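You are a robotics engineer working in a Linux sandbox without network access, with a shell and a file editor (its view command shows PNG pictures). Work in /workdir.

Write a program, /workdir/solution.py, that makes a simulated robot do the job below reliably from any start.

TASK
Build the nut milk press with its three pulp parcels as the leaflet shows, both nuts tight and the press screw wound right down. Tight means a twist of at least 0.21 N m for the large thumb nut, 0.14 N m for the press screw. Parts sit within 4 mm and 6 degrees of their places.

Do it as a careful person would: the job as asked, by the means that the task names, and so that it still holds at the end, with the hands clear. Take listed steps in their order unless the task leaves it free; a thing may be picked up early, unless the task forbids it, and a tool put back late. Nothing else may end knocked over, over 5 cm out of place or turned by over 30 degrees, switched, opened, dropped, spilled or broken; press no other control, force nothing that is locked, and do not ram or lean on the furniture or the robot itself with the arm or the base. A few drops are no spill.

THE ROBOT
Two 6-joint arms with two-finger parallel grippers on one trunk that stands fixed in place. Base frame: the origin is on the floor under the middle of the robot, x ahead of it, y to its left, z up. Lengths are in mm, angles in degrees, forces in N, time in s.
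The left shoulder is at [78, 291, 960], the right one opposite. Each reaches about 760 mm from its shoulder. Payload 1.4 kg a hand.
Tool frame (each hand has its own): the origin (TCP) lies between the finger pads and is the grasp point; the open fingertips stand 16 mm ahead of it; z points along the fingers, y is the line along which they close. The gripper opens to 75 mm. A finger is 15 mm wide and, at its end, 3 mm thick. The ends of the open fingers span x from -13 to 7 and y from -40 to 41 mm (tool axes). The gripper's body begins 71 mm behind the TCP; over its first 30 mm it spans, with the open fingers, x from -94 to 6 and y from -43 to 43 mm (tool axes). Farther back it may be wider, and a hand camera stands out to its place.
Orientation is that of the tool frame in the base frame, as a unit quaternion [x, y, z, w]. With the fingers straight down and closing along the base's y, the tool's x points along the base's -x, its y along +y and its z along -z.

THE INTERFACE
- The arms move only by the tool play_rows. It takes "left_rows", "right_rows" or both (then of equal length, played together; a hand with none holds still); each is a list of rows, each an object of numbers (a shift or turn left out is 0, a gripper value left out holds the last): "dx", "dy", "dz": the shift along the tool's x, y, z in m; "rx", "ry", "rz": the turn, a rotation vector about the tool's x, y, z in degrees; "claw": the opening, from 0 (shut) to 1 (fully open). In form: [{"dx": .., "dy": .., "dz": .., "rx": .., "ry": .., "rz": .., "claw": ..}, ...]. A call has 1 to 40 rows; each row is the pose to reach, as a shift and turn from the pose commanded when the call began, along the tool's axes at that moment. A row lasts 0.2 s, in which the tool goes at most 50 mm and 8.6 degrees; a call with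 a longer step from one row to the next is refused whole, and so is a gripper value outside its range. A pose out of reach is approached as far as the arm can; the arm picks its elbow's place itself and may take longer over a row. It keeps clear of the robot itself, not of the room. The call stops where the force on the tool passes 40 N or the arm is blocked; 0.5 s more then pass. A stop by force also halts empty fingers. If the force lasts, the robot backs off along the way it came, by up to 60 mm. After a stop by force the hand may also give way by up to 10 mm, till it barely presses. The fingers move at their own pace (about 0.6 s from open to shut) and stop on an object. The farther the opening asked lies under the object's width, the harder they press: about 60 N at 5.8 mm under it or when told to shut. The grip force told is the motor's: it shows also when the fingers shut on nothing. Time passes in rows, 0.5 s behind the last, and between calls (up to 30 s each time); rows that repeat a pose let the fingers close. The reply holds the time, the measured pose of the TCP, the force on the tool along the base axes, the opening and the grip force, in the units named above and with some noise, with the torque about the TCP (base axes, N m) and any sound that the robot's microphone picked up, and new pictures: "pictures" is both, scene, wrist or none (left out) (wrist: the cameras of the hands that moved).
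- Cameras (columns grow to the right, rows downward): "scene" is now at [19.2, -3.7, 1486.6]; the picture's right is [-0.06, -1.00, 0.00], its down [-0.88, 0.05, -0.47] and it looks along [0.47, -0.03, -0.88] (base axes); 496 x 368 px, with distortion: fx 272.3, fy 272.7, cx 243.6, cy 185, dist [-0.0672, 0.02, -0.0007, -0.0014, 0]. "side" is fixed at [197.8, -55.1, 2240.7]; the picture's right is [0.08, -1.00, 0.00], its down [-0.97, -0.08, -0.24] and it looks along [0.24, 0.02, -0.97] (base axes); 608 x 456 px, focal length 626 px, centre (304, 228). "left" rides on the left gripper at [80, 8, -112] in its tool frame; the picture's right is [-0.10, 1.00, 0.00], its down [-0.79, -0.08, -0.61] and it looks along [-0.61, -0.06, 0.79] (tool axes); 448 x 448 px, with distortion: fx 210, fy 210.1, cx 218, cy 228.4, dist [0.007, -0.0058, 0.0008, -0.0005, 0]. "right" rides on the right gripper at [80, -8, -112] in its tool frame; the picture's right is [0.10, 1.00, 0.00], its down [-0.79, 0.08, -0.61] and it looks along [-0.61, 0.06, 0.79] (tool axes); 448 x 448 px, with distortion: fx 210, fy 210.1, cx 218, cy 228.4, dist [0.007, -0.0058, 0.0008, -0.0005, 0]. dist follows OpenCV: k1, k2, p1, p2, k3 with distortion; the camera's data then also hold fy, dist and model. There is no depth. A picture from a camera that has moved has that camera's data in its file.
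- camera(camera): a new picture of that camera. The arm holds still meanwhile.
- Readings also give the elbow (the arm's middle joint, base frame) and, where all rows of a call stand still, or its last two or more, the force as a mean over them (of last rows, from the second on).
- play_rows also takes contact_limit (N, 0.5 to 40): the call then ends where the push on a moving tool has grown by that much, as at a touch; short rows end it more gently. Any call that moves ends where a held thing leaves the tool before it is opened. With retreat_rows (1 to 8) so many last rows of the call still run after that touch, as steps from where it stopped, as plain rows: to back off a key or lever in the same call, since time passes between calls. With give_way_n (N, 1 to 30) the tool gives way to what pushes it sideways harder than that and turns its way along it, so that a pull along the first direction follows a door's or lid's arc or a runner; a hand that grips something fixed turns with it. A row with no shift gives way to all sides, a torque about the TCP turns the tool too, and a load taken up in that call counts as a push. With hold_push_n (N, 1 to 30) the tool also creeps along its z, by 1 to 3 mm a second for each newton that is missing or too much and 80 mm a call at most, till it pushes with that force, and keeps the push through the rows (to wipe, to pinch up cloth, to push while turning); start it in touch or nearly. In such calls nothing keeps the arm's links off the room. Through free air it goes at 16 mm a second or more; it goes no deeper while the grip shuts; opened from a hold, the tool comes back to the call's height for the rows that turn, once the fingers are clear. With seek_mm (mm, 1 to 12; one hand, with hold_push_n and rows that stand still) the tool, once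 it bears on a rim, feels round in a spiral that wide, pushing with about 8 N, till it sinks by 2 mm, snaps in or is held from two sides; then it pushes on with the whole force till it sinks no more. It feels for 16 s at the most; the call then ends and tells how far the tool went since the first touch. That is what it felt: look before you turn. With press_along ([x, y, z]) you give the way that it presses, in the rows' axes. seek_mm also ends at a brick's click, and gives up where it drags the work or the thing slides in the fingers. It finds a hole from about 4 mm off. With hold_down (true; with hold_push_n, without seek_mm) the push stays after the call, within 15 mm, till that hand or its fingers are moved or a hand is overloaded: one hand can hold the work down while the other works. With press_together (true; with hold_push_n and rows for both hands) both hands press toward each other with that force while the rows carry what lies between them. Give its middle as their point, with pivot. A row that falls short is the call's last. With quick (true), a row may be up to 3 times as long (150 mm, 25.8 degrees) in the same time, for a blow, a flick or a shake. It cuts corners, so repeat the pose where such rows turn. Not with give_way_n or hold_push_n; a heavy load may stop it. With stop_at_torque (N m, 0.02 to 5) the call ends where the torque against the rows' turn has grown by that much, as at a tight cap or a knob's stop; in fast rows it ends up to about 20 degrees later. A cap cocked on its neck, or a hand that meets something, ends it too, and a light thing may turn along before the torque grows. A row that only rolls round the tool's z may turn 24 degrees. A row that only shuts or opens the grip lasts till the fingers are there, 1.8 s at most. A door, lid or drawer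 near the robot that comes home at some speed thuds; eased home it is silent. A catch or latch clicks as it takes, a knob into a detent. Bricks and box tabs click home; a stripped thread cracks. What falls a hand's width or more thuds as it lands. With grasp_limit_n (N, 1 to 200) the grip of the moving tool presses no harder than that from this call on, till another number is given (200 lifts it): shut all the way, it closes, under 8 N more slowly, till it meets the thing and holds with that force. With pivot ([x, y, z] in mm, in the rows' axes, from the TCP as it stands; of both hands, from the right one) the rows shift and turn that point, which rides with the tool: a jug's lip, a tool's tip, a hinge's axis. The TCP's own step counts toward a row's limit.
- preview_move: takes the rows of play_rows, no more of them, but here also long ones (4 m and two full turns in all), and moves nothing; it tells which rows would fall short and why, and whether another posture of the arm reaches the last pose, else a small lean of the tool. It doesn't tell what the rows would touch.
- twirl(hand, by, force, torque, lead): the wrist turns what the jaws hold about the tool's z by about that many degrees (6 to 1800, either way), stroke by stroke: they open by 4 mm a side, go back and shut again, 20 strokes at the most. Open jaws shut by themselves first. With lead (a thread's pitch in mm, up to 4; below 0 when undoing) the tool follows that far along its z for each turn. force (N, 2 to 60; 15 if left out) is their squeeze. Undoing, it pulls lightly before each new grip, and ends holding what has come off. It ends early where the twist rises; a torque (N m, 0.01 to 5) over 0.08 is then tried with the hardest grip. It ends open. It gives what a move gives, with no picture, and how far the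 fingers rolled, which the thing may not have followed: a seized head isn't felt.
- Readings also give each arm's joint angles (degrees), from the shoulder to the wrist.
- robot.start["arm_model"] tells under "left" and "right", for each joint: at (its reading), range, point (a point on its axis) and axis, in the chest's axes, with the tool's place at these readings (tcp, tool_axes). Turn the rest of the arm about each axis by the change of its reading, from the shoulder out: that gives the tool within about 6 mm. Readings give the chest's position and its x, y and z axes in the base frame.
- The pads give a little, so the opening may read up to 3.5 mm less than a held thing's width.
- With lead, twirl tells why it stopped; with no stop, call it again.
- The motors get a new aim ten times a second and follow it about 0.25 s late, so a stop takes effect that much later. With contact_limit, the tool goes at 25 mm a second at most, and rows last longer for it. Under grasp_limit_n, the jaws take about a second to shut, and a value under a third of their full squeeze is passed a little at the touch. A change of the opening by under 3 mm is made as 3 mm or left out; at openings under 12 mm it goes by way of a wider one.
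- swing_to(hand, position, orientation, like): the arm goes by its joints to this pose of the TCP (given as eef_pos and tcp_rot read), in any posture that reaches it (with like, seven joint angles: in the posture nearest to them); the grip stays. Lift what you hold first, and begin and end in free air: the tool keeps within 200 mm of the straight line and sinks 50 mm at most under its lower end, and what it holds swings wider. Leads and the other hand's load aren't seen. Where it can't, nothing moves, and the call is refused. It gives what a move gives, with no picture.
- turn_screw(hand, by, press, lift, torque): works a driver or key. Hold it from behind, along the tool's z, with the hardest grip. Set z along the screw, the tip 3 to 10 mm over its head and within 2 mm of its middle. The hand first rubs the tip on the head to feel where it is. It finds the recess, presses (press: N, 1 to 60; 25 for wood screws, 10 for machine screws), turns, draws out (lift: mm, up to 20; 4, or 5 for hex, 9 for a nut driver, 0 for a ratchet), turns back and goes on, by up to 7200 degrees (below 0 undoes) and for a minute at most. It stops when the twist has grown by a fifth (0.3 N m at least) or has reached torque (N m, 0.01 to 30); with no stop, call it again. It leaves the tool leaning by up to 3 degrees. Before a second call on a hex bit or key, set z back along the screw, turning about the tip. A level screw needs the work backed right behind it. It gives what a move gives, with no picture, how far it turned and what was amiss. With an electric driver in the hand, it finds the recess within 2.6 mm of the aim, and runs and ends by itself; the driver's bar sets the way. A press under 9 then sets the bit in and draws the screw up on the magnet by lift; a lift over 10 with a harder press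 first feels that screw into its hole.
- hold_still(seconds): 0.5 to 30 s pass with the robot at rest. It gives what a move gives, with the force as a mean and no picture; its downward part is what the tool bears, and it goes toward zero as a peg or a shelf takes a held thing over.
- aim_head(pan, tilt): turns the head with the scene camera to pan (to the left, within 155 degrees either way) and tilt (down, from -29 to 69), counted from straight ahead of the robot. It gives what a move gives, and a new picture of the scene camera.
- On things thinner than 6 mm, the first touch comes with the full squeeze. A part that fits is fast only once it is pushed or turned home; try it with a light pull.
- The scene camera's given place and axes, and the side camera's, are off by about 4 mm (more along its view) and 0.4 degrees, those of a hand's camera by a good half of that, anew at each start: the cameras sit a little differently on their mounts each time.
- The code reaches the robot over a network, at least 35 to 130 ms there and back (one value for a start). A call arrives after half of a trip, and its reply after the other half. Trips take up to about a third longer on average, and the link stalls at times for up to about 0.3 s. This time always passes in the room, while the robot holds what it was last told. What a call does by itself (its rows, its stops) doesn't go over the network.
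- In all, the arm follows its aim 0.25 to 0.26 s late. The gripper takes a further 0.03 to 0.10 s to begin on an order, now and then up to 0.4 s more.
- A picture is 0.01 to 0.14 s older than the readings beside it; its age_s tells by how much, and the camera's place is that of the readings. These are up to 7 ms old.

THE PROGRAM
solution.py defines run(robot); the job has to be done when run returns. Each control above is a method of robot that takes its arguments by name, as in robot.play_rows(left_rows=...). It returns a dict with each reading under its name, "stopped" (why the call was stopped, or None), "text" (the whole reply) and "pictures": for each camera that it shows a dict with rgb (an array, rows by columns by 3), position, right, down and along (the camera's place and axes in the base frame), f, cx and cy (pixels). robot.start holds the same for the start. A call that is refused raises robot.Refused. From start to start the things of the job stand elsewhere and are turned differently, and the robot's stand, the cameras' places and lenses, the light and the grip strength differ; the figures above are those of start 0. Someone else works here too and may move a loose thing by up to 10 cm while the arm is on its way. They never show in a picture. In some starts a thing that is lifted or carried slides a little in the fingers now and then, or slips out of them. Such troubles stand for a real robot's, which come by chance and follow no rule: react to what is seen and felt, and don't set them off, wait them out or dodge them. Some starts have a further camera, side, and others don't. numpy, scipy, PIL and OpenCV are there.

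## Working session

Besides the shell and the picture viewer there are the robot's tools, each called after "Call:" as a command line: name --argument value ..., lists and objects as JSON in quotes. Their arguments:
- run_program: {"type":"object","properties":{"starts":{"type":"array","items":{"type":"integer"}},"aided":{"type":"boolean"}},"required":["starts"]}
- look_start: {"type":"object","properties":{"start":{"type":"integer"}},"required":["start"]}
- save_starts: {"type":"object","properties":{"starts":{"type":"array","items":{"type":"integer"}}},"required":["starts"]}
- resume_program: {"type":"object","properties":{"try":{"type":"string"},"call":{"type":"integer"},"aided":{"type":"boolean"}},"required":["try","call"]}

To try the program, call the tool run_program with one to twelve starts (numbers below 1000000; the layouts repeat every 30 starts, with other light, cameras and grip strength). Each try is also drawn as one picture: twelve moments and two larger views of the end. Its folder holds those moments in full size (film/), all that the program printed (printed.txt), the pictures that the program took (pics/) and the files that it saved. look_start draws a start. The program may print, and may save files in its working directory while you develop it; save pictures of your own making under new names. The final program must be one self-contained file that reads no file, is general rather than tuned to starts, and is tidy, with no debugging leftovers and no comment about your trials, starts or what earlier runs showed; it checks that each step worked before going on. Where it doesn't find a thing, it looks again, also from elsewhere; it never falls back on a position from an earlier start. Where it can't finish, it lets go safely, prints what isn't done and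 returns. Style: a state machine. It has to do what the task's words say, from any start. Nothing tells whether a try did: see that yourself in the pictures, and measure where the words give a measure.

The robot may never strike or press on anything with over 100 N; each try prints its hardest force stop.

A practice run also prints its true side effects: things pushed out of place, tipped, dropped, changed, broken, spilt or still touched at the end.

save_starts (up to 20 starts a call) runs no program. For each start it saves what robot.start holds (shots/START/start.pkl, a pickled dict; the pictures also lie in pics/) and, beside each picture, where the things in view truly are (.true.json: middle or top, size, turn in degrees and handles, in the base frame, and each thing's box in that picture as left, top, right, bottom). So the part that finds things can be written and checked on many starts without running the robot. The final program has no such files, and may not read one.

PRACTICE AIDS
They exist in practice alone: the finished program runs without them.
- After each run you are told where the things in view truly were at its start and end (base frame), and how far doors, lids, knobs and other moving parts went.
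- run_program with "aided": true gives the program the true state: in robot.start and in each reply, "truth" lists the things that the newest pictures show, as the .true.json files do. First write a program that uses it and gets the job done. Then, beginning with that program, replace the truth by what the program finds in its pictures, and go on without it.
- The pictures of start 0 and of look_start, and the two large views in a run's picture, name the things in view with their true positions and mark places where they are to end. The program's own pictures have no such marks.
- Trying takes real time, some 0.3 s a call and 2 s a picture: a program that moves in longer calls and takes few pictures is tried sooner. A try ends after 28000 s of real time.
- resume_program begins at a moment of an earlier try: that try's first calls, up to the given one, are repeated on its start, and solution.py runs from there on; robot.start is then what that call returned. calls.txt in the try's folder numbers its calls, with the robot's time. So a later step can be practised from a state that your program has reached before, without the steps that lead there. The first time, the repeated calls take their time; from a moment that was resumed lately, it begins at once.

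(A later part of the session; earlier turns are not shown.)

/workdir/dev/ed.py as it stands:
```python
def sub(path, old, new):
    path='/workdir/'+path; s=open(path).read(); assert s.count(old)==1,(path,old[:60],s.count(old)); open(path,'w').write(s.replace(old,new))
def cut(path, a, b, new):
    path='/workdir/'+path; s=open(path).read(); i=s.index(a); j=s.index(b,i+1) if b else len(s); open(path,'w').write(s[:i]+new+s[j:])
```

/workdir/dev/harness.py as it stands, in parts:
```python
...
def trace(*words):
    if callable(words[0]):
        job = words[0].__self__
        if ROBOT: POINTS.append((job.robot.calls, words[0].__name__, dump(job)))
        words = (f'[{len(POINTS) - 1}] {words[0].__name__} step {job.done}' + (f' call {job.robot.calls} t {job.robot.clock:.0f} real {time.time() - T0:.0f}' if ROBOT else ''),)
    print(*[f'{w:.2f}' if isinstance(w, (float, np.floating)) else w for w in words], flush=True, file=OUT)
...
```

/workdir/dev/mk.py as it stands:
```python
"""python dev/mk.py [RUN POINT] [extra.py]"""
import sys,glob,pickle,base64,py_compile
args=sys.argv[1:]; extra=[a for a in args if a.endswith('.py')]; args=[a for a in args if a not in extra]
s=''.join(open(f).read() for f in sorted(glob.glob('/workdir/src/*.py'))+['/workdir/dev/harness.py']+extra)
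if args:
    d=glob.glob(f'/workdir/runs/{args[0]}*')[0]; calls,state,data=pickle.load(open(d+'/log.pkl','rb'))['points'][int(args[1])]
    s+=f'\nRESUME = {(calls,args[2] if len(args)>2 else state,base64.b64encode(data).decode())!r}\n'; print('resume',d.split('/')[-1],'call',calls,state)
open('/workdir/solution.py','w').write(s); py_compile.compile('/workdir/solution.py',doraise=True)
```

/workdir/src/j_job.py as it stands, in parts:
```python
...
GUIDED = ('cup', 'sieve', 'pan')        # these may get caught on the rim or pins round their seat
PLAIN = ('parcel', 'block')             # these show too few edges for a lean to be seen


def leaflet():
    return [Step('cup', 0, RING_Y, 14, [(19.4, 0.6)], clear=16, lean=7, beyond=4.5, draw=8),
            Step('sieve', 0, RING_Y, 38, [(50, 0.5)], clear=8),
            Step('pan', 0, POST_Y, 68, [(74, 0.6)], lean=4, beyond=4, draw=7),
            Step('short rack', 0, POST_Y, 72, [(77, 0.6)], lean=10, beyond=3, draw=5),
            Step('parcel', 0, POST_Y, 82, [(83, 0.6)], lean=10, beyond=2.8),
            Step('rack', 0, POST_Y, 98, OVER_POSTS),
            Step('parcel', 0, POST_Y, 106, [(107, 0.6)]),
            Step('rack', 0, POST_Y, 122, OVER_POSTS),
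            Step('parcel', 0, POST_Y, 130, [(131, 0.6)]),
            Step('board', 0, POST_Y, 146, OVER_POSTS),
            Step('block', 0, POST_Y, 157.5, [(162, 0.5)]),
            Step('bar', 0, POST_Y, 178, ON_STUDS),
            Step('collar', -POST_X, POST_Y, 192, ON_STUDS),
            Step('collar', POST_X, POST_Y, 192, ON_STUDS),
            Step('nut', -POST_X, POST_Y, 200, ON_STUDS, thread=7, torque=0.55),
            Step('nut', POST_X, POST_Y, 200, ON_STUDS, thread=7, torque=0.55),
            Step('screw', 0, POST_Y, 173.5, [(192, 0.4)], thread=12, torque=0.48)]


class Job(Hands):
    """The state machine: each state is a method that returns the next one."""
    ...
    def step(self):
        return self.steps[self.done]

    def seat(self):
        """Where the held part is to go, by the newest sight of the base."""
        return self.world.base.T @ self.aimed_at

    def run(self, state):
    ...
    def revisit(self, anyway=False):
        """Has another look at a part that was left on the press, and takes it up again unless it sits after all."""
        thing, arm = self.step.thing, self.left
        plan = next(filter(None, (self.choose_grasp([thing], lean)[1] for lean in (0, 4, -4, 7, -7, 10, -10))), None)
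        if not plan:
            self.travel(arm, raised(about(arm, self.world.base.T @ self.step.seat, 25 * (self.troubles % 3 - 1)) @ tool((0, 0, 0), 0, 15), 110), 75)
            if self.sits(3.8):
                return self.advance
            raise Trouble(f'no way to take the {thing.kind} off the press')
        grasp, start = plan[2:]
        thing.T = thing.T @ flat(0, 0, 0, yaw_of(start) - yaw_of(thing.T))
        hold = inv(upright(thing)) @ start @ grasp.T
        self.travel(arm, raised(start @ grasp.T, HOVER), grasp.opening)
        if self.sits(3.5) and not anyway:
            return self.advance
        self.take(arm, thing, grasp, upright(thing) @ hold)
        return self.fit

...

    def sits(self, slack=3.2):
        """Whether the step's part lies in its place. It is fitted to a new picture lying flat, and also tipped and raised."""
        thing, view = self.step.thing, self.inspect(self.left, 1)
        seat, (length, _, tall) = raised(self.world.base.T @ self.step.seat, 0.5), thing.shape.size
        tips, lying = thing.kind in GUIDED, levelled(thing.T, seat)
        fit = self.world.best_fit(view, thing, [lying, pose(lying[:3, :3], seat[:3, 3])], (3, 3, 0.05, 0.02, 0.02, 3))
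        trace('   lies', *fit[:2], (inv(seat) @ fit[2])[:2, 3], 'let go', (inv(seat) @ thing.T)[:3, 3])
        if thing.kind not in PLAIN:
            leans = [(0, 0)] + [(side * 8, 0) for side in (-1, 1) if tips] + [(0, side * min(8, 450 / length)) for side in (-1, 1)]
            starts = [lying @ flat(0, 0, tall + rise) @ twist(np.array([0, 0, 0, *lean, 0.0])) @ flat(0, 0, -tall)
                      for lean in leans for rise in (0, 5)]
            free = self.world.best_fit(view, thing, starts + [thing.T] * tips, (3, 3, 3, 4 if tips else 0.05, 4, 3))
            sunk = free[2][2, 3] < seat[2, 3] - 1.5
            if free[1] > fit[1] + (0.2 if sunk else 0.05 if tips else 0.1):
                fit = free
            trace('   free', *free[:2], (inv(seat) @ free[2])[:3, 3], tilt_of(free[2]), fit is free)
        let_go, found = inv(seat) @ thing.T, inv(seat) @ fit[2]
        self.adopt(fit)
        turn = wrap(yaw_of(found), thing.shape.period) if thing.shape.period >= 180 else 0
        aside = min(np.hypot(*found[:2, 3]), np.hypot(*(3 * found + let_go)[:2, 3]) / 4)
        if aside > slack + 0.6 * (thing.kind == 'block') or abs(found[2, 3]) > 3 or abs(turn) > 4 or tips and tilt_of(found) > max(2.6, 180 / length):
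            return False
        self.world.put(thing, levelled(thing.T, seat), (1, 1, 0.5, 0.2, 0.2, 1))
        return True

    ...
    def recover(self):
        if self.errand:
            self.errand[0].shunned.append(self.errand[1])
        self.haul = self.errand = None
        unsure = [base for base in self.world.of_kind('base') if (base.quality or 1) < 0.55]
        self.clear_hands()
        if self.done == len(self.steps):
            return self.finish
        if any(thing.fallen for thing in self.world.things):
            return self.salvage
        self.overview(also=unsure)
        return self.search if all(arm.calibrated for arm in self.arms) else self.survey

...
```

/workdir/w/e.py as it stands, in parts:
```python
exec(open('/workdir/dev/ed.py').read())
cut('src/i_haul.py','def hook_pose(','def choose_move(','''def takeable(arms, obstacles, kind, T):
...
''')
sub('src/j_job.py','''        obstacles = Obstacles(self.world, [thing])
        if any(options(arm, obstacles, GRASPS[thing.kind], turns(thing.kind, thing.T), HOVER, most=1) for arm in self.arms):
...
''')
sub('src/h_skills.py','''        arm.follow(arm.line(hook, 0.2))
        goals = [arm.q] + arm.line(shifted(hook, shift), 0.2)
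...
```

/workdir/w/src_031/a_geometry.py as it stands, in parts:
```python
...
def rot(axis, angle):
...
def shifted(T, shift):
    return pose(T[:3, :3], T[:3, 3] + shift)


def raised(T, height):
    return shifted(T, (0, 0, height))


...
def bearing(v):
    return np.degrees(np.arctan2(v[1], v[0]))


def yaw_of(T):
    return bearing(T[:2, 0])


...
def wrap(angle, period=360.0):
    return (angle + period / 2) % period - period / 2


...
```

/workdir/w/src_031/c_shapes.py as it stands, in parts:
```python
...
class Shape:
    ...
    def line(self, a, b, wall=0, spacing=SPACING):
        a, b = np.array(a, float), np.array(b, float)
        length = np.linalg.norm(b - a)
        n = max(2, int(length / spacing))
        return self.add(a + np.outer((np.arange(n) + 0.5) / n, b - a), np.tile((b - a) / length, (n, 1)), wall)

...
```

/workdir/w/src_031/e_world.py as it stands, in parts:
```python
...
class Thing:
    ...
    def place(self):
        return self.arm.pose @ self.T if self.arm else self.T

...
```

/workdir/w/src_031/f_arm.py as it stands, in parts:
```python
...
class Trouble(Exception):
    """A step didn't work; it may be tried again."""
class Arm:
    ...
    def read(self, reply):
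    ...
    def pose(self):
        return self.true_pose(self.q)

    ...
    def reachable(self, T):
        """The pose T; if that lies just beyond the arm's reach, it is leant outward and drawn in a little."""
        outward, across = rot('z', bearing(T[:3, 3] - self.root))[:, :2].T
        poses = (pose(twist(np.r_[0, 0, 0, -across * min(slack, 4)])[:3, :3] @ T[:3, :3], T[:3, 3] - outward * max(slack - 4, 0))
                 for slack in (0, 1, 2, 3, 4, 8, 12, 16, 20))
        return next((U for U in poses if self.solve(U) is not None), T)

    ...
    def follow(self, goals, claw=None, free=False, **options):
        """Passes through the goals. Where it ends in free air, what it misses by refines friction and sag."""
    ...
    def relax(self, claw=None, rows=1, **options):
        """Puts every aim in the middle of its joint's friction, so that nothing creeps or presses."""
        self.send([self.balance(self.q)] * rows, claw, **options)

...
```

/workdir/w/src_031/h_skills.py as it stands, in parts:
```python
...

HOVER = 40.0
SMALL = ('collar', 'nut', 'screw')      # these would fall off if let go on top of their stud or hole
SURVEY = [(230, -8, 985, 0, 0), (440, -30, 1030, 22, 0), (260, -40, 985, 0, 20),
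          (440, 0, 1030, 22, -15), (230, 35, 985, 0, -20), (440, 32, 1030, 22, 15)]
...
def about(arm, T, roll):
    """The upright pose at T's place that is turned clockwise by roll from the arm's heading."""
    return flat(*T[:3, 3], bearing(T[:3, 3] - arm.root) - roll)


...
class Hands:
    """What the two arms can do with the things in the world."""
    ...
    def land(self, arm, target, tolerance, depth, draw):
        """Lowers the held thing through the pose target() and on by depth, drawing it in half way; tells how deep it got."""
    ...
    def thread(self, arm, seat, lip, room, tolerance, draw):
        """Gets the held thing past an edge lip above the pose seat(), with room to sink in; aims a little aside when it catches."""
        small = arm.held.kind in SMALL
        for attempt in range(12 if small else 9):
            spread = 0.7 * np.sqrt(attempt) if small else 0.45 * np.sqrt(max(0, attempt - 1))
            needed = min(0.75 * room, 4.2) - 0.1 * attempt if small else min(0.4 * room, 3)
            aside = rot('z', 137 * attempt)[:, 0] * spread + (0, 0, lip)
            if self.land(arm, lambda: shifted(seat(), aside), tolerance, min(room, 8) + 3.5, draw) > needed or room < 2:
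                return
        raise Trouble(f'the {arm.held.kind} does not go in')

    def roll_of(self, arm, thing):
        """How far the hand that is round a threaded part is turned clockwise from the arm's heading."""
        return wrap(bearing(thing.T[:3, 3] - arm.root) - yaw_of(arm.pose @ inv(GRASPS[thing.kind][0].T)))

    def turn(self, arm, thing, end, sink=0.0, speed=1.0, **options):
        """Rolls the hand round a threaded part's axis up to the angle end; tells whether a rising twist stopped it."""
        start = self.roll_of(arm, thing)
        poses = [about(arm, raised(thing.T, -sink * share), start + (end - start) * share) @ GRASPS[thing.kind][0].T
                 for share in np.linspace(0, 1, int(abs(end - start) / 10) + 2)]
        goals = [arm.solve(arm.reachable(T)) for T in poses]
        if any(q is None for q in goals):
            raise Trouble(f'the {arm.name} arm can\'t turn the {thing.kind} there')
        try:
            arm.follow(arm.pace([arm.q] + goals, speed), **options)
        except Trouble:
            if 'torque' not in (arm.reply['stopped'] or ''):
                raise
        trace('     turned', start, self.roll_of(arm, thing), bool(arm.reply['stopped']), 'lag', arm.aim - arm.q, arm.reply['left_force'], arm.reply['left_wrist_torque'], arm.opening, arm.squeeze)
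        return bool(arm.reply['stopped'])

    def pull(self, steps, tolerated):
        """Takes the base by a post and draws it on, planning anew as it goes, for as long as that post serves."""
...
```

```bash
cd /workdir; cat > w/e1.py <<'EOF'
exec(open('/workdir/dev/ed.py').read())
sub('src/h_skills.py', """SMALL = ('collar', 'nut', 'screw')      # these would fall off if let go on top of their stud or hole
""", """THREADED = ('nut', 'screw')
SMALL = ('collar',) + THREADED          # these would fall off if let go on top of their stud or hole
""")
sub('src/h_skills.py', """            needed = min(0.75 * room, 4.2) - 0.1 * attempt if small else min(0.4 * room, 3)
            aside = rot('z', 137 * attempt)[:, 0] * spread + (0, 0, lip)
            if self.land(arm, lambda: shifted(seat(), aside), tolerance, min(room, 8) + 3.5, draw) > needed or room < 2:
                return
        raise Trouble(f'the {arm.held.kind} does not go in')
""", """            aside = rot('z', 137 * attempt)[:, 0] * spread + (0, 0, lip)
            depth = self.land(arm, lambda: shifted(seat(), aside), tolerance, min(room, 8) + 3.5, draw)
            if depth > (SURELY_IN if small else min(0.4 * room, 3)) or room < 2:
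                return
            if arm.held.kind in THREADED and depth > 1.8 and self.bites(arm):
                return
        raise Trouble(f'the {arm.held.kind} does not go in')

    def bites(self, arm):
        \"\"\"Gives the held part a quarter turn, and tells whether its thread then holds it against a light pull.\"\"\"
        self.turn(arm, arm.held, self.roll_of(arm, arm.held) + 90, 1.5)
        arm.relax()
        low = arm.pose
        arm.follow(arm.line(arm.reachable(raised(low, 8)), 0.15))
        risen = arm.pose[2, 3] - low[2, 3]
        trace('   bites', risen, arm.reply['left_force'])
        arm.relax()
        return risen < 4
""")
sub('src/h_skills.py', """HOVER = 40.0
""", """HOVER = 40.0
SURELY_IN = 4.2                         # a small part that has sunk so far no longer rests on top
""")
sub('src/h_skills.py', "return wrap(bearing(thing.T[:3, 3] - arm.root) - yaw_of(", "return wrap(bearing(thing.place[:3, 3] - arm.root) - yaw_of(")
sub('src/h_skills.py', "poses = [about(arm, raised(thing.T, -sink * share)", "poses = [about(arm, raised(thing.place, -sink * share)")
sub('src/j_job.py', "lean=10, beyond=2.8)", "lean=10, beyond=1.8)")
sub('src/j_job.py', "if self.sits(3.8):", "if self.sits(0.6):")
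sub('src/j_job.py', "if self.sits(3.5) and", "if self.sits(0.3) and")
sub('src/j_job.py', "def sits(self, slack=3.2):", "def sits(self, leeway=0.0):")
sub('src/j_job.py', "if aside > slack + 0.6 * (thing.kind == 'block') or", "if aside > SLACK.get(thing.kind, 3.2) + leeway or")
sub('src/j_job.py', """PLAIN = ('parcel', 'block')             # these show too few edges for a lean to be seen
""", """PLAIN = ('parcel', 'block')             # these show too few edges for a lean to be seen
SLACK = {'parcel': 2.5, 'block': 3.8}   # how far from its seat a part may be seen to lie
""")
EOF
python w/e1.py; cat w/x_drag.py; grep -n "def place\b" -A6 src/e_world.py
cat > w/x_bite.py <<'EOF'

SURELY_IN = 4.2
_thread = Hands.thread
def thread_(self, arm, seat, lip, room, tolerance, draw):
    if arm.held.kind not in THREADED:
        return _thread(self, arm, seat, lip, room, tolerance, draw)
    for attempt, off in enumerate((4.5, 3.0, 0, 0, 0.7, -0.7)):
        aside = np.array([off, 0, lip])
        depth = self.land(arm, lambda: shifted(seat(), aside), tolerance, min(room, 8) + 3.5, draw)
        trace('   TEST', arm.held.kind, off, depth, self.robot.calls)
        if depth > -5 and self.bites(arm):
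            return
    raise Trouble('no bite')
Hands.thread = thread_
EOF
grep -n "^\[" runs/031_start159/trace.txt | sed -n 74,86p
```

```text
def main(job, state):
    job.wake(); job.survey()
    thing = job.world.of_kind('short rack')[0]
    for i in range(4):
        trace(job.fetch)
        try:
            if thing.T[0, 3] < 740 or not job.draw_nearer(thing): break
        except Trouble as e:
            note('Trouble', e); job.recover()
    note('at', thing.T[:2, 3])
26:    def place(self):
27-        return self.arm.pose @ self.T if self.arm else self.T
28-
29-    @property
30-    def askew(self):
31-        """It is loose, but doesn't stand level on the table."""
32-        off = max(tilt_of(self.T) / max(2, 360 / self.shape.size[0]), (self.T[2, 3] - TABLE) / 3.5)
540:[73] fetch step 13 call 927 t 1318 real 1577
552:[74] fetch step 13 call 952 t 1352 real 1610
563:[75] fit step 13 call 965 t 1375 real 1626
576:[76] check step 13 call 987 t 1400 real 1657
579:[77] advance step 13 call 989 t 1401 real 1658
581:[78] fetch step 14 call 989 t 1401 real 1658
591:[79] fit step 14 call 1003 t 1420 real 1672
696:[80] recover step 14 call 1207 t 1617 real 1991
699:[81] recover step 14 call 1228 t 1651 real 2043
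702:[82] recover step 14 call 1249 t 1685 real 2095
705:[83] recover step 14 call 1270 t 1720 real 2147
708:[84] recover step 14 call 1291 t 1754 real 2201
712:[85] recover step 14 call 1303 t 1773 real 2236
```

```bash
cd /workdir; for d in runs/031_* runs/029_*; do echo -n "$d "; grep -m1 "fetch step 0" $d/trace.txt | tr '\n' ' '; grep "^\[" $d/trace.txt | tail -1; done
cat >> w/x_bite.py <<'EOF'
def main(job, state):
    job.steps = [job.steps[i] for i in (11, 12, 14, 13, 15, 16)]
    def wind(self):
        if self.step.kind == 'screw' and len(self.step.heights) > 1:
            return self.advance
        return _wind(self)
    _wind = Job.wind
    Job.wind = wind
    job.run(state)
EOF
python dev/mk.py w/x_bite.py; python dev/lint.py | grep -v "undefined trace"
```

```text
runs/031_start150 [13] fetch step 0 call 293 t 458 real 479 [138] finish step 17 call 1730 t 2749 real 3114
runs/031_start151 [11] fetch step 0 call 267 t 376 real 397 [127] finish step 17 call 1645 t 2527 real 2976
runs/031_start152 [13] fetch step 0 call 227 t 372 real 394 [124] finish step 17 call 1429 t 2285 real 2819
runs/031_start153 [12] fetch step 0 call 293 t 444 real 473 [140] finish step 17 call 1943 t 3067 real 3674
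runs/031_start154 [10] fetch step 0 call 233 t 336 real 347 [135] finish step 17 call 1612 t 2493 real 2888
runs/031_start155 [12] fetch step 0 call 318 t 488 real 547 [150] finish step 17 call 1777 t 2843 real 3239
runs/031_start156 [12] fetch step 0 call 299 t 439 real 436 [134] finish step 17 call 1788 t 2775 real 3229
runs/031_start157 [11] fetch step 0 call 261 t 385 real 404 [130] finish step 17 call 1687 t 2631 real 3069
runs/031_start158 [16] fetch step 0 call 246 t 395 real 443 [156] finish step 17 call 1814 t 2851 real 3307
runs/031_start159 [10] fetch step 0 call 229 t 392 real 476 [103] give_up step 14 call 2327 t 2839 real 3817
runs/031_start160 [16] fetch step 0 call 258 t 390 real 403 [140] finish step 17 call 1958 t 2875 real 3354
runs/031_start161 [10] fetch step 0 call 242 t 375 real 414 [140] finish step 17 call 1659 t 2680 real 3089
runs/029_start138 [9] fetch step 0 call 195 t 264 real 418 [138] finish step 17 call 1825 t 2777 real 5043
runs/029_start139 [10] fetch step 0 call 214 t 297 real 472 [156] finish step 17 call 1714 t 2762 real 4188
runs/029_start140 [10] fetch step 0 call 206 t 284 real 429 [141] finish step 17 call 1583 t 2422 real 3953
runs/029_start141 [17] fetch step 0 call 263 t 389 real 570 [145] finish step 17 call 1782 t 2698 real 4252
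runs/029_start142 [17] fetch step 0 call 306 t 459 real 686 [149] finish step 17 call 1751 t 2759 real 4233
runs/029_start143 [9] fetch step 0 call 181 t 277 real 465 [146] give_up step 15 call 1649 t 2545 real 3837
runs/029_start144 [18] fetch step 0 call 227 t 341 real 511 [151] finish step 17 call 1818 t 2788 real 4314
runs/029_start145 [11] fetch step 0 call 256 t 372 real 592 [127] finish step 17 call 1528 t 2404 real 4009
runs/029_start146 [12] fetch step 0 call 247 t 355 real 536 [141] finish step 17 call 1762 t 2620 real 4220
runs/029_start147 [17] give_up step 0 call 730 t 1097 real 1441
runs/029_start148 [8] fetch step 0 call 171 t 250 real 391 [132] finish step 17 call 1652 t 2612 real 4159
runs/029_start149 [12] fetch step 0 call 267 t 416 real 641 [156] give_up step 16 call 2493 t 3854 real 5453
unknown step tolist 1076
unused: ['Job', 'wake']
```

Call:
run_program --starts '[159,138,140,143,148,154]' --aided true

```text
start 159: the program ran to its end; ended at 67 s after 45 calls; force stops 0; side effects: none; picture: runs/032_start159/film.png
truly, at the start (base frame, mm): press base middle [510.0, 203.0, 846.0], turned -92.0 degrees; catch cup middle [356.0, 170.0, 758.0], turned -90.0 degrees; brass sieve middle [361.0, -253.0, 752.0], turned 117.0 degrees; drip pan middle [659.0, -44.0, 748.0], turned -69.0 degrees; short drain rack middle [671.0, -201.0, 745.0], turned 173.0 degrees; pulp parcel middle [401.0, 21.0, 748.0], turned 11.0 degrees; long press rack middle [277.0, 257.0, 744.0], turned 95.0 degrees; pulp parcel middle [413.0, -88.0, 748.0], turned 10.0 degrees; long press rack middle [513.0, 465.0, 744.0], turned -90.0 degrees; pulp parcel middle [493.0, -202.0, 748.0], turned -89.0 degrees; pressing board middle [598.0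, 460.0, 748.0], turned -90.0 degrees; red thrust block middle [341.0, 104.0, 748.0], turned -10.0 degrees; green cross bar middle [372.0, 561.0, 747.0], turned 134.0 degrees; steel collar middle [427.0, -174.0, 744.0], turned 143.0 degrees; steel collar middle [381.0, -178.0, 744.0], turned -88.0 degrees; large thumb nut middle [312.0, -25.0, 747.0], turned -22.0 degrees
truly, at the end (base frame, mm): press base middle [510.0, 203.0, 846.0], turned -92.0 degrees; catch cup middle [356.0, 170.0, 758.0], turned -90.0 degrees; brass sieve middle [361.0, -253.0, 752.0], turned 117.0 degrees; drip pan middle [659.0, -44.0, 748.0], turned -69.0 degrees; short drain rack middle [671.0, -201.0, 745.0], turned 173.0 degrees; pulp parcel middle [401.0, 21.0, 748.0], turned 11.0 degrees; long press rack middle [277.0, 257.0, 744.0], turned 95.0 degrees; pulp parcel middle [413.0, -88.0, 748.0], turned 10.0 degrees; long press rack middle [513.0, 465.0, 744.0], turned -90.0 degrees; pulp parcel middle [493.0, -202.0, 748.0], turned -89.0 degrees; pressing board middle [598.0, 460.0, 748.0], turned -90.0 degrees; red thrust block middle [341.0, 104.0, 748.0], turned -10.0 degrees; green cross bar middle [372.0, 561.0, 747.0], turned 134.0 degrees; steel collar middle [427.0, -174.0, 744.0], turned 143.0 degrees; steel collar middle [381.0, -178.0, 744.0], turned -88.0 degrees; large thumb nut middle [312.0, -25.0, 747.0], turned -22.0 degrees
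Traceback (most recent call last):
  File "solution.py", line 2382, in set_aside
    if thing.kind not in ('screw', 'holder') and self.shift(thing, self.later_grasps(thing.kind, base), sweep):
                                                                   ~~~~~~~~~~~~~~~~~^^^^^^^^^^^^^^^^^^
  File "solution.py", line 2377, in later_grasps
    return self.final_grasps([step for step in self.steps if step.kind == kind][-1], base, empty)
                             ~~~~~~~~~~~~~~~~~~~~~~~~~~~~~~~~~~~~~~~~~~~~~~~~~~^^^^
IndexError: list index out of range
END 0

start 138: the program ran to its end; ended at 65 s after 45 calls; force stops 0; side effects: none; picture: runs/032_start138/film.png
truly, at the start (base frame, mm): press base middle [565.0, 147.0, 846.0], turned -86.0 degrees; catch cup middle [366.0, 103.0, 758.0], turned 86.0 degrees; brass sieve middle [473.0, -307.0, 752.0], turned 40.0 degrees; drip pan middle [613.0, -64.0, 748.0], turned -89.0 degrees; short drain rack middle [592.0, -242.0, 745.0], turned 119.0 degrees; pulp parcel middle [421.0, -30.0, 748.0], turned 1.0 degrees; long press rack middle [415.0, 463.0, 744.0], turned -95.0 degrees; pulp parcel middle [426.0, -112.0, 748.0], turned 5.0 degrees; long press rack middle [540.0, 460.0, 744.0], turned -71.0 degrees; pulp parcel middle [425.0, -220.0, 748.0], turned 0.0 degrees; pressing board middle [763.0, 492.0, 748.0], turned -96.0 degrees; red thrust block middle [265.0, 168.0, 748.0], turned -175.0 degrees; green cross bar middle [307.0, 451.0, 747.0], turned -81.0 degrees; steel collar middle [288.0, -213.0, 744.0], turned 31.0 degrees; steel collar middle [274.0, 43.0, 744.0], turned 179.0 degrees; large thumb nut middle [314.0, -122.0, 747.0], turned -91.0 degrees
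truly, at the end (base frame, mm): press base middle [565.0, 147.0, 846.0], turned -86.0 degrees; catch cup middle [366.0, 103.0, 758.0], turned 86.0 degrees; brass sieve middle [473.0, -307.0, 752.0], turned 40.0 degrees; drip pan middle [613.0, -64.0, 748.0], turned -89.0 degrees; short drain rack middle [592.0, -242.0, 745.0], turned 119.0 degrees; pulp parcel middle [421.0, -30.0, 748.0], turned 1.0 degrees; long press rack middle [415.0, 463.0, 744.0], turned -95.0 degrees; pulp parcel middle [426.0, -112.0, 748.0], turned 5.0 degrees; long press rack middle [540.0, 460.0, 744.0], turned -71.0 degrees; pulp parcel middle [425.0, -220.0, 748.0], turned 0.0 degrees; pressing board middle [763.0, 492.0, 748.0], turned -96.0 degrees; red thrust block middle [265.0, 168.0, 748.0], turned -175.0 degrees; green cross bar middle [307.0, 451.0, 747.0], turned -81.0 degrees; steel collar middle [288.0, -213.0, 744.0], turned 31.0 degrees; steel collar middle [274.0, 43.0, 744.0], turned 179.0 degrees; large thumb nut middle [314.0, -122.0, 747.0], turned -91.0 degrees
Traceback (most recent call last):
  File "solution.py", line 2382, in set_aside
    if thing.kind not in ('screw', 'holder') and self.shift(thing, self.later_grasps(thing.kind, base), sweep):
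                                                                   ~~~~~~~~~~~~~~~~~^^^^^^^^^^^^^^^^^^
  File "solution.py", line 2377, in later_grasps
    return self.final_grasps([step for step in self.steps if step.kind == kind][-1], base, empty)
                             ~~~~~~~~~~~~~~~~~~~~~~~~~~~~~~~~~~~~~~~~~~~~~~~~~~^^^^
IndexError: list index out of range
END 0

start 140: the program ran to its end; ended at 64 s after 45 calls; force stops 0; side effects: none; picture: runs/032_start140/film.png
truly, at the start (base frame, mm): press base middle [523.0, 93.0, 846.0], turned -88.0 degrees; catch cup middle [205.0, 295.0, 758.0], turned 30.0 degrees; brass sieve middle [267.0, -102.0, 752.0], turned 178.0 degrees; drip pan middle [552.0, -124.0, 748.0], turned 6.0 degrees; short drain rack middle [709.0, -280.0, 745.0], turned -116.0 degrees; pulp parcel middle [392.0, -79.0, 748.0], turned -5.0 degrees; long press rack middle [383.0, 347.0, 744.0], turned -92.0 degrees; pulp parcel middle [405.0, -199.0, 748.0], turned -15.0 degrees; long press rack middle [474.0, 370.0, 744.0], turned -93.0 degrees; pulp parcel middle [433.0, -359.0, 748.0], turned 17.0 degrees; pressing board middle [639.0, 434.0, 748.0], turned 3.0 degrees; red thrust block middle [386.0, 142.0, 748.0], turned -87.0 degrees; green cross bar middle [296.0, 433.0, 747.0], turned -92.0 degrees; steel collar middle [455.0, -269.0, 744.0], turned 72.0 degrees; steel collar middle [249.0, -180.0, 744.0], turned -175.0 degrees; large thumb nut middle [391.0, -283.0, 747.0], turned -69.0 degrees
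truly, at the end (base frame, mm): press base middle [523.0, 93.0, 846.0], turned -88.0 degrees; catch cup middle [205.0, 295.0, 758.0], turned 30.0 degrees; brass sieve middle [267.0, -102.0, 752.0], turned 178.0 degrees; drip pan middle [552.0, -124.0, 748.0], turned 6.0 degrees; short drain rack middle [709.0, -280.0, 745.0], turned -116.0 degrees; pulp parcel middle [392.0, -79.0, 748.0], turned -5.0 degrees; long press rack middle [383.0, 347.0, 744.0], turned -92.0 degrees; pulp parcel middle [405.0, -199.0, 748.0], turned -15.0 degrees; long press rack middle [474.0, 370.0, 744.0], turned -93.0 degrees; pulp parcel middle [433.0, -359.0, 748.0], turned 17.0 degrees; pressing board middle [639.0, 434.0, 748.0], turned 3.0 degrees; red thrust block middle [386.0, 142.0, 748.0], turned -87.0 degrees; green cross bar middle [296.0, 433.0, 747.0], turned -92.0 degrees; steel collar middle [455.0, -269.0, 744.0], turned 72.0 degrees; steel collar middle [249.0, -180.0, 744.0], turned -175.0 degrees; large thumb nut middle [391.0, -283.0, 747.0], turned -69.0 degrees
Traceback (most recent call last):
  File "solution.py", line 2382, in set_aside
    if thing.kind not in ('screw', 'holder') and self.shift(thing, self.later_grasps(thing.kind, base), sweep):
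                                                                   ~~~~~~~~~~~~~~~~~^^^^^^^^^^^^^^^^^^
  File "solution.py", line 2377, in later_grasps
    return self.final_grasps([step for step in self.steps if step.kind == kind][-1], base, empty)
                             ~~~~~~~~~~~~~~~~~~~~~~~~~~~~~~~~~~~~~~~~~~~~~~~~~~^^^^
IndexError: list index out of range
END 0

start 143: the program ran to its end; ended at 68 s after 45 calls; force stops 0; side effects: none; picture: runs/032_start143/film.png
truly, at the start (base frame, mm): press base middle [573.0, 112.0, 846.0], turned -92.0 degrees; catch cup middle [374.0, 74.0, 758.0], turned -147.0 degrees; brass sieve middle [331.0, -208.0, 752.0], turned -78.0 degrees; drip pan middle [643.0, -124.0, 748.0], turned -98.0 degrees; short drain rack middle [641.0, -305.0, 745.0], turned -178.0 degrees; pulp parcel middle [461.0, -81.0, 748.0], turned -4.0 degrees; long press rack middle [477.0, 379.0, 744.0], turned -84.0 degrees; pulp parcel middle [498.0, -154.0, 748.0], turned 2.0 degrees; long press rack middle [601.0, 391.0, 744.0], turned -90.0 degrees; pulp parcel middle [491.0, -250.0, 748.0], turned 2.0 degrees; pressing board middle [756.0, 405.0, 748.0], turned 51.0 degrees; red thrust block middle [400.0, -4.0, 748.0], turned 143.0 degrees; green cross bar middle [363.0, 337.0, 747.0], turned 112.0 degrees; steel collar middle [398.0, -213.0, 744.0], turned -178.0 degrees; steel collar middle [333.0, -274.0, 744.0], turned 93.0 degrees; large thumb nut middle [367.0, -136.0, 747.0], turned -143.0 degrees
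truly, at the end (base frame, mm): press base middle [573.0, 112.0, 846.0], turned -92.0 degrees; catch cup middle [374.0, 74.0, 758.0], turned -147.0 degrees; brass sieve middle [331.0, -208.0, 752.0], turned -78.0 degrees; drip pan middle [643.0, -124.0, 748.0], turned -98.0 degrees; short drain rack middle [641.0, -305.0, 745.0], turned -178.0 degrees; pulp parcel middle [461.0, -81.0, 748.0], turned -4.0 degrees; long press rack middle [477.0, 379.0, 744.0], turned -84.0 degrees; pulp parcel middle [498.0, -154.0, 748.0], turned 2.0 degrees; long press rack middle [601.0, 391.0, 744.0], turned -90.0 degrees; pulp parcel middle [491.0, -250.0, 748.0], turned 2.0 degrees; pressing board middle [756.0, 405.0, 748.0], turned 51.0 degrees; red thrust block middle [400.0, -4.0, 748.0], turned 143.0 degrees; green cross bar middle [363.0, 337.0, 747.0], turned 112.0 degrees; steel collar middle [398.0, -213.0, 744.0], turned -178.0 degrees; steel collar middle [333.0, -274.0, 744.0], turned 93.0 degrees; large thumb nut middle [367.0, -136.0, 747.0], turned -143.0 degrees
Traceback (most recent call last):
  File "solution.py", line 2382, in set_aside
    if thing.kind not in ('screw', 'holder') and self.shift(thing, self.later_grasps(thing.kind, base), sweep):
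                                                                   ~~~~~~~~~~~~~~~~~^^^^^^^^^^^^^^^^^^
  File "solution.py", line 2377, in later_grasps
    return self.final_grasps([step for step in self.steps if step.kind == kind][-1], base, empty)
                             ~~~~~~~~~~~~~~~~~~~~~~~~~~~~~~~~~~~~~~~~~~~~~~~~~~^^^^
IndexError: list index out of range
END 0

start 148: the program ran to its end; ended at 72 s after 45 calls; force stops 0; side effects: none; picture: runs/032_start148/film.png
truly, at the start (base frame, mm): press base middle [510.0, 36.0, 846.0], turned -91.0 degrees; catch cup middle [355.0, 24.0, 758.0], turned -91.0 degrees; brass sieve middle [363.0, -56.0, 752.0], turned -91.0 degrees; drip pan middle [603.0, -212.0, 748.0], turned 26.0 degrees; short drain rack middle [618.0, -387.0, 745.0], turned 134.0 degrees; pulp parcel middle [419.0, -132.0, 748.0], turned 1.0 degrees; long press rack middle [418.0, 331.0, 744.0], turned -94.0 degrees; pulp parcel middle [440.0, -232.0, 748.0], turned -1.0 degrees; long press rack middle [525.0, 333.0, 744.0], turned -76.0 degrees; pulp parcel middle [366.0, -334.0, 748.0], turned 22.0 degrees; pressing board middle [650.0, 347.0, 748.0], turned -93.0 degrees; red thrust block middle [282.0, -33.0, 748.0], turned 155.0 degrees; green cross bar middle [332.0, 369.0, 747.0], turned 80.0 degrees; steel collar middle [329.0, -176.0, 744.0], turned -59.0 degrees; steel collar middle [470.0, -355.0, 744.0], turned 169.0 degrees; large thumb nut middle [339.0, -252.0, 747.0], turned 131.0 degrees
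truly, at the end (base frame, mm): press base middle [510.0, 36.0, 846.0], turned -91.0 degrees; catch cup middle [355.0, 24.0, 758.0], turned -91.0 degrees; brass sieve middle [363.0, -56.0, 752.0], turned -91.0 degrees; drip pan middle [603.0, -212.0, 748.0], turned 26.0 degrees; short drain rack middle [618.0, -387.0, 745.0], turned 134.0 degrees; pulp parcel middle [419.0, -132.0, 748.0], turned 1.0 degrees; long press rack middle [418.0, 331.0, 744.0], turned -94.0 degrees; pulp parcel middle [440.0, -232.0, 748.0], turned -1.0 degrees; long press rack middle [525.0, 333.0, 744.0], turned -76.0 degrees; pulp parcel middle [366.0, -334.0, 748.0], turned 22.0 degrees; pressing board middle [650.0, 347.0, 748.0], turned -93.0 degrees; red thrust block middle [282.0, -33.0, 748.0], turned 155.0 degrees; green cross bar middle [332.0, 369.0, 747.0], turned 80.0 degrees; steel collar middle [329.0, -176.0, 744.0], turned -59.0 degrees; steel collar middle [470.0, -355.0, 744.0], turned 169.0 degrees; large thumb nut middle [339.0, -252.0, 747.0], turned 131.0 degrees
Traceback (most recent call last):
  File "solution.py", line 2382, in set_aside
    if thing.kind not in ('screw', 'holder') and self.shift(thing, self.later_grasps(thing.kind, base), sweep):
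                                                                   ~~~~~~~~~~~~~~~~~^^^^^^^^^^^^^^^^^^
  File "solution.py", line 2377, in later_grasps
    return self.final_grasps([step for step in self.steps if step.kind == kind][-1], base, empty)
                             ~~~~~~~~~~~~~~~~~~~~~~~~~~~~~~~~~~~~~~~~~~~~~~~~~~^^^^
IndexError: list index out of range
END 0

start 154: the program ran to its end; ended at 66 s after 45 calls; force stops 0; side effects: none; picture: runs/032_start154/film.png
truly, at the start (base frame, mm): press base middle [493.0, 151.0, 846.0], turned -93.0 degrees; catch cup middle [344.0, 125.0, 758.0], turned 2.0 degrees; brass sieve middle [294.0, 27.0, 752.0], turned -146.0 degrees; drip pan middle [580.0, -71.0, 748.0], turned -86.0 degrees; short drain rack middle [683.0, -238.0, 745.0], turned 138.0 degrees; pulp parcel middle [432.0, -36.0, 748.0], turned -10.0 degrees; long press rack middle [419.0, 421.0, 744.0], turned -90.0 degrees; pulp parcel middle [426.0, -115.0, 748.0], turned 3.0 degrees; long press rack middle [531.0, 446.0, 744.0], turned -91.0 degrees; pulp parcel middle [399.0, -291.0, 748.0], turned 9.0 degrees; pressing board middle [664.0, 486.0, 748.0], turned -114.0 degrees; red thrust block middle [281.0, 291.0, 748.0], turned 112.0 degrees; green cross bar middle [345.0, 474.0, 747.0], turned -96.0 degrees; steel collar middle [352.0, 252.0, 744.0], turned 135.0 degrees; steel collar middle [534.0, -217.0, 744.0], turned -104.0 degrees; large thumb nut middle [443.0, -198.0, 747.0], turned -113.0 degrees
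truly, at the end (base frame, mm): press base middle [493.0, 151.0, 846.0], turned -93.0 degrees; catch cup middle [344.0, 125.0, 758.0], turned 2.0 degrees; brass sieve middle [294.0, 27.0, 752.0], turned -146.0 degrees; drip pan middle [580.0, -71.0, 748.0], turned -86.0 degrees; short drain rack middle [683.0, -238.0, 745.0], turned 138.0 degrees; pulp parcel middle [432.0, -36.0, 748.0], turned -10.0 degrees; long press rack middle [419.0, 421.0, 744.0], turned -90.0 degrees; pulp parcel middle [426.0, -115.0, 748.0], turned 3.0 degrees; long press rack middle [531.0, 446.0, 744.0], turned -91.0 degrees; pulp parcel middle [399.0, -291.0, 748.0], turned 9.0 degrees; pressing board middle [664.0, 486.0, 748.0], turned -114.0 degrees; red thrust block middle [281.0, 291.0, 748.0], turned 112.0 degrees; green cross bar middle [345.0, 474.0, 747.0], turned -96.0 degrees; steel collar middle [352.0, 252.0, 744.0], turned 135.0 degrees; steel collar middle [534.0, -217.0, 744.0], turned -104.0 degrees; large thumb nut middle [443.0, -198.0, 747.0], turned -113.0 degrees
Traceback (most recent call last):
  File "solution.py", line 2382, in set_aside
    if thing.kind not in ('screw', 'holder') and self.shift(thing, self.later_grasps(thing.kind, base), sweep):
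                                                                   ~~~~~~~~~~~~~~~~~^^^^^^^^^^^^^^^^^^
  File "solution.py", line 2377, in later_grasps
    return self.final_grasps([step for step in self.steps if step.kind == kind][-1], base, empty)
                             ~~~~~~~~~~~~~~~~~~~~~~~~~~~~~~~~~~~~~~~~~~~~~~~~~~^^^^
IndexError: list index out of range
END 0
```

```bash
cd /workdir; python - <<'EOF'
exec(open('/workdir/dev/ed.py').read())
sub('w/x_bite.py', "(11, 12, 14, 13, 15, 16)]", "(11, 12, 13, 14, 15, 16, *range(11))]")
sub('w/x_bite.py', "return self.advance", "return self.finish")
EOF
python dev/mk.py w/x_bite.py
```

```text
(no output)
```

Call:
run_program --starts '[159,138,140,143,148]' --aided true

```text
start 159: the program ran to its end; ended at 1724 s after 985 calls; force stops 0; side effects: none; picture: runs/033_start159/film.png
truly, at the start (base frame, mm): press base middle [510.0, 203.0, 846.0], turned -92.0 degrees; catch cup middle [356.0, 170.0, 758.0], turned -90.0 degrees; brass sieve middle [361.0, -253.0, 752.0], turned 117.0 degrees; drip pan middle [659.0, -44.0, 748.0], turned -69.0 degrees; short drain rack middle [671.0, -201.0, 745.0], turned 173.0 degrees; pulp parcel middle [401.0, 21.0, 748.0], turned 11.0 degrees; long press rack middle [277.0, 257.0, 744.0], turned 95.0 degrees; pulp parcel middle [413.0, -88.0, 748.0], turned 10.0 degrees; long press rack middle [513.0, 465.0, 744.0], turned -90.0 degrees; pulp parcel middle [493.0, -202.0, 748.0], turned -89.0 degrees; pressing board middle [598.0, 460.0, 748.0], turned -90.0 degrees; red thrust block middle [341.0, 104.0, 748.0], turned -10.0 degrees; green cross bar middle [372.0, 561.0, 747.0], turned 134.0 degrees; steel collar middle [427.0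, -174.0, 744.0], turned 143.0 degrees; steel collar middle [381.0, -178.0, 744.0], turned -88.0 degrees; large thumb nut middle [312.0, -25.0, 747.0], turned -22.0 degrees
truly, at the end (base frame, mm): press base middle [323.0, 407.0, 846.0], turned -67.0 degrees; catch cup middle [356.0, 170.0, 758.0], turned -90.0 degrees; brass sieve middle [361.0, -253.0, 752.0], turned 117.0 degrees; drip pan middle [659.0, -44.0, 748.0], turned -69.0 degrees; short drain rack middle [671.0, -201.0, 745.0], turned 173.0 degrees; pulp parcel middle [401.0, 21.0, 748.0], turned 11.0 degrees; long press rack middle [613.0, 651.0, 744.0], turned -150.0 degrees; pulp parcel middle [413.0, -88.0, 748.0], turned 10.0 degrees; long press rack middle [374.0, 731.0, 744.0], turned -179.0 degrees; pulp parcel middle [493.0, -202.0, 748.0], turned -89.0 degrees; pressing board middle [371.0, 634.0, 748.0], turned -157.0 degrees; red thrust block middle [341.0, 104.0, 748.0], turned -10.0 degrees; green cross bar middle [348.0, 418.0, 925.0], turned -67.0 degrees; steel collar middle [386.0, 329.0, 936.0], turned -59.0 degrees; steel collar middle [311.0, 508.0, 936.0], turned 16.0 degrees; large thumb nut middle [310.0, 507.0, 947.0], turned 127.0 degrees
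<299> Step 1 done: bar
<338> Step 2 done: collar
<401> Step 3 done: collar
<696> Step 4 done: nut
<897> Step 5 done: nut
<985> The press is built.
END 5

start 138: the program ran to its end; ended at 1555 s after 961 calls; force stops 0; side effects: none; picture: runs/033_start138/film.png
truly, at the start (base frame, mm): press base middle [565.0, 147.0, 846.0], turned -86.0 degrees; catch cup middle [366.0, 103.0, 758.0], turned 86.0 degrees; brass sieve middle [473.0, -307.0, 752.0], turned 40.0 degrees; drip pan middle [613.0, -64.0, 748.0], turned -89.0 degrees; short drain rack middle [592.0, -242.0, 745.0], turned 119.0 degrees; pulp parcel middle [421.0, -30.0, 748.0], turned 1.0 degrees; long press rack middle [415.0, 463.0, 744.0], turned -95.0 degrees; pulp parcel middle [426.0, -112.0, 748.0], turned 5.0 degrees; long press rack middle [540.0, 460.0, 744.0], turned -71.0 degrees; pulp parcel middle [425.0, -220.0, 748.0], turned 0.0 degrees; pressing board middle [763.0, 492.0, 748.0], turned -96.0 degrees; red thrust block middle [265.0, 168.0, 748.0], turned -175.0 degrees; green cross bar middle [307.0, 451.0, 747.0], turned -81.0 degrees; steel collar middle [288.0, -213.0, 744.0], turned 31.0 degrees; steel collar middle [274.0, 43.0, 744.0], turned 179.0 degrees; large thumb nut middle [314.0, -122.0, 747.0], turned -91.0 degrees
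truly, at the end (base frame, mm): press base middle [363.0, 466.0, 846.0], turned -61.0 degrees; catch cup middle [366.0, 103.0, 758.0], turned 86.0 degrees; brass sieve middle [473.0, -307.0, 752.0], turned 40.0 degrees; drip pan middle [613.0, -64.0, 748.0], turned -89.0 degrees; short drain rack middle [592.0, -242.0, 745.0], turned 119.0 degrees; pulp parcel middle [421.0, -30.0, 748.0], turned 1.0 degrees; long press rack middle [475.0, 617.0, 744.0], turned 120.0 degrees; pulp parcel middle [426.0, -112.0, 748.0], turned 5.0 degrees; long press rack middle [336.0, 700.0, 744.0], turned -120.0 degrees; pulp parcel middle [425.0, -220.0, 748.0], turned 0.0 degrees; pressing board middle [763.0, 492.0, 748.0], turned -96.0 degrees; red thrust block middle [265.0, 168.0, 748.0], turned -175.0 degrees; green cross bar middle [387.0, 479.0, 925.0], turned 119.0 degrees; steel collar middle [434.0, 395.0, 936.0], turned 105.0 degrees; steel collar middle [341.0, 564.0, 936.0], turned -153.0 degrees; large thumb nut middle [341.0, 565.0, 947.0], turned -118.0 degrees
<278> Step 1 done: bar
<315> Step 2 done: collar
<351> Step 3 done: collar
<567> Step 4 done: nut
<572> Trouble: the nut has been moved
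<645> Trouble: the left arm does not reach along a line
<856> Step 5 done: nut
<961> The press is built.
END 5

start 140: the program ran to its end; ended at 1715 s after 1033 calls; force stops 0; side effects: none; picture: runs/033_start140/film.png
truly, at the start (base frame, mm): press base middle [523.0, 93.0, 846.0], turned -88.0 degrees; catch cup middle [205.0, 295.0, 758.0], turned 30.0 degrees; brass sieve middle [267.0, -102.0, 752.0], turned 178.0 degrees; drip pan middle [552.0, -124.0, 748.0], turned 6.0 degrees; short drain rack middle [709.0, -280.0, 745.0], turned -116.0 degrees; pulp parcel middle [392.0, -79.0, 748.0], turned -5.0 degrees; long press rack middle [383.0, 347.0, 744.0], turned -92.0 degrees; pulp parcel middle [405.0, -199.0, 748.0], turned -15.0 degrees; long press rack middle [474.0, 370.0, 744.0], turned -93.0 degrees; pulp parcel middle [433.0, -359.0, 748.0], turned 17.0 degrees; pressing board middle [639.0, 434.0, 748.0], turned 3.0 degrees; red thrust block middle [386.0, 142.0, 748.0], turned -87.0 degrees; green cross bar middle [296.0, 433.0, 747.0], turned -92.0 degrees; steel collar middle [455.0, -269.0, 744.0], turned 72.0 degrees; steel collar middle [249.0, -180.0, 744.0], turned -175.0 degrees; large thumb nut middle [391.0, -283.0, 747.0], turned -69.0 degrees
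truly, at the end (base frame, mm): press base middle [348.0, 340.0, 846.0], turned -80.0 degrees; catch cup middle [205.0, 295.0, 758.0], turned 30.0 degrees; brass sieve middle [267.0, -102.0, 752.0], turned 178.0 degrees; drip pan middle [552.0, -124.0, 748.0], turned 6.0 degrees; short drain rack middle [709.0, -280.0, 745.0], turned -116.0 degrees; pulp parcel middle [392.0, -79.0, 748.0], turned -5.0 degrees; long press rack middle [413.0, 90.0, 744.0], turned 120.0 degrees; pulp parcel middle [405.0, -199.0, 748.0], turned -15.0 degrees; long press rack middle [230.0, 580.0, 744.0], turned -90.0 degrees; pulp parcel middle [433.0, -359.0, 748.0], turned 17.0 degrees; pressing board middle [639.0, 434.0, 748.0], turned 3.0 degrees; red thrust block middle [344.0, 62.0, 748.0], turned -102.0 degrees; green cross bar middle [374.0, 344.0, 925.0], turned -81.0 degrees; steel collar middle [391.0, 249.0, 936.0], turned -163.0 degrees; steel collar middle [359.0, 440.0, 936.0], turned -104.0 degrees; large thumb nut middle [391.0, 248.0, 947.0], turned 98.0 degrees
<258> Trouble: the bar has been moved
<347> Step 1 done: bar
<350> Trouble: the left arm does not reach along a line
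<412> Step 2 done: collar
<485> Step 3 done: collar
<708> Step 4 done: nut
<944> Step 5 done: nut
<1033> The press is built.
END 5

start 143: the program ran to its end; ended at 1705 s after 975 calls; force stops 0; side effects: none; picture: runs/033_start143/film.png
truly, at the start (base frame, mm): press base middle [573.0, 112.0, 846.0], turned -92.0 degrees; catch cup middle [374.0, 74.0, 758.0], turned -147.0 degrees; brass sieve middle [331.0, -208.0, 752.0], turned -78.0 degrees; drip pan middle [643.0, -124.0, 748.0], turned -98.0 degrees; short drain rack middle [641.0, -305.0, 745.0], turned -178.0 degrees; pulp parcel middle [461.0, -81.0, 748.0], turned -4.0 degrees; long press rack middle [477.0, 379.0, 744.0], turned -84.0 degrees; pulp parcel middle [498.0, -154.0, 748.0], turned 2.0 degrees; long press rack middle [601.0, 391.0, 744.0], turned -90.0 degrees; pulp parcel middle [491.0, -250.0, 748.0], turned 2.0 degrees; pressing board middle [756.0, 405.0, 748.0], turned 51.0 degrees; red thrust block middle [400.0, -4.0, 748.0], turned 143.0 degrees; green cross bar middle [363.0, 337.0, 747.0], turned 112.0 degrees; steel collar middle [398.0, -213.0, 744.0], turned -178.0 degrees; steel collar middle [333.0, -274.0, 744.0], turned 93.0 degrees; large thumb nut middle [367.0, -136.0, 747.0], turned -143.0 degrees
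truly, at the end (base frame, mm): press base middle [398.0, 343.0, 846.0], turned -86.0 degrees; catch cup middle [374.0, 74.0, 758.0], turned -147.0 degrees; brass sieve middle [331.0, -208.0, 752.0], turned -78.0 degrees; drip pan middle [643.0, -124.0, 748.0], turned -98.0 degrees; short drain rack middle [641.0, -305.0, 745.0], turned -178.0 degrees; pulp parcel middle [461.0, -81.0, 748.0], turned -4.0 degrees; long press rack middle [427.0, 543.0, 744.0], turned -165.0 degrees; pulp parcel middle [498.0, -154.0, 748.0], turned 2.0 degrees; long press rack middle [428.0, 686.0, 744.0], turned -165.0 degrees; pulp parcel middle [491.0, -250.0, 748.0], turned 2.0 degrees; pressing board middle [756.0, 405.0, 748.0], turned 51.0 degrees; red thrust block middle [400.0, -4.0, 748.0], turned 143.0 degrees; green cross bar middle [426.0, 345.0, 925.0], turned 94.0 degrees; steel collar middle [418.0, 441.0, 936.0], turned -92.0 degrees; steel collar middle [433.0, 248.0, 936.0], turned 173.0 degrees; large thumb nut middle [419.0, 442.0, 947.0], turned -117.0 degrees
<79> Trouble: the left arm was stopped: stopped in row 6 (left hand): the held thing left the tool; the commanded pose is now the measured one
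<293> Step 1 done: bar
<360> Step 2 done: collar
<431> Step 3 done: collar
<656> Step 4 done: nut
<887> Step 5 done: nut
<975> The press is built.
END 5

start 148: the program ran to its end; ended at 1582 s after 920 calls; force stops 0; side effects: none; picture: runs/033_start148/film.png
truly, at the start (base frame, mm): press base middle [510.0, 36.0, 846.0], turned -91.0 degrees; catch cup middle [355.0, 24.0, 758.0], turned -91.0 degrees; brass sieve middle [363.0, -56.0, 752.0], turned -91.0 degrees; drip pan middle [603.0, -212.0, 748.0], turned 26.0 degrees; short drain rack middle [618.0, -387.0, 745.0], turned 134.0 degrees; pulp parcel middle [419.0, -132.0, 748.0], turned 1.0 degrees; long press rack middle [418.0, 331.0, 744.0], turned -94.0 degrees; pulp parcel middle [440.0, -232.0, 748.0], turned -1.0 degrees; long press rack middle [525.0, 333.0, 744.0], turned -76.0 degrees; pulp parcel middle [366.0, -334.0, 748.0], turned 22.0 degrees; pressing board middle [650.0, 347.0, 748.0], turned -93.0 degrees; red thrust block middle [282.0, -33.0, 748.0], turned 155.0 degrees; green cross bar middle [332.0, 369.0, 747.0], turned 80.0 degrees; steel collar middle [329.0, -176.0, 744.0], turned -59.0 degrees; steel collar middle [470.0, -355.0, 744.0], turned 169.0 degrees; large thumb nut middle [339.0, -252.0, 747.0], turned 131.0 degrees
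truly, at the end (base frame, mm): press base middle [402.0, 310.0, 846.0], turned -88.0 degrees; catch cup middle [355.0, 24.0, 758.0], turned -91.0 degrees; brass sieve middle [363.0, -56.0, 752.0], turned -91.0 degrees; drip pan middle [603.0, -212.0, 748.0], turned 26.0 degrees; short drain rack middle [618.0, -387.0, 745.0], turned 134.0 degrees; pulp parcel middle [419.0, -132.0, 748.0], turned 1.0 degrees; long press rack middle [375.0, 608.0, 744.0], turned 165.0 degrees; pulp parcel middle [440.0, -232.0, 748.0], turned -1.0 degrees; long press rack middle [374.0, 523.0, 744.0], turned -15.0 degrees; pulp parcel middle [366.0, -334.0, 748.0], turned 22.0 degrees; pressing board middle [650.0, 347.0, 748.0], turned -93.0 degrees; red thrust block middle [282.0, -33.0, 748.0], turned 155.0 degrees; green cross bar middle [429.0, 312.0, 925.0], turned 92.0 degrees; steel collar middle [425.0, 409.0, 936.0], turned 18.0 degrees; steel collar middle [432.0, 215.0, 936.0], turned -67.0 degrees; large thumb nut middle [426.0, 408.0, 947.0], turned -14.0 degrees
<229> Step 1 done: bar
<269> Step 2 done: collar
<342> Step 3 done: collar
<590> Step 4 done: nut
<842> Step 5 done: nut
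<920> The press is built.
END 5
```

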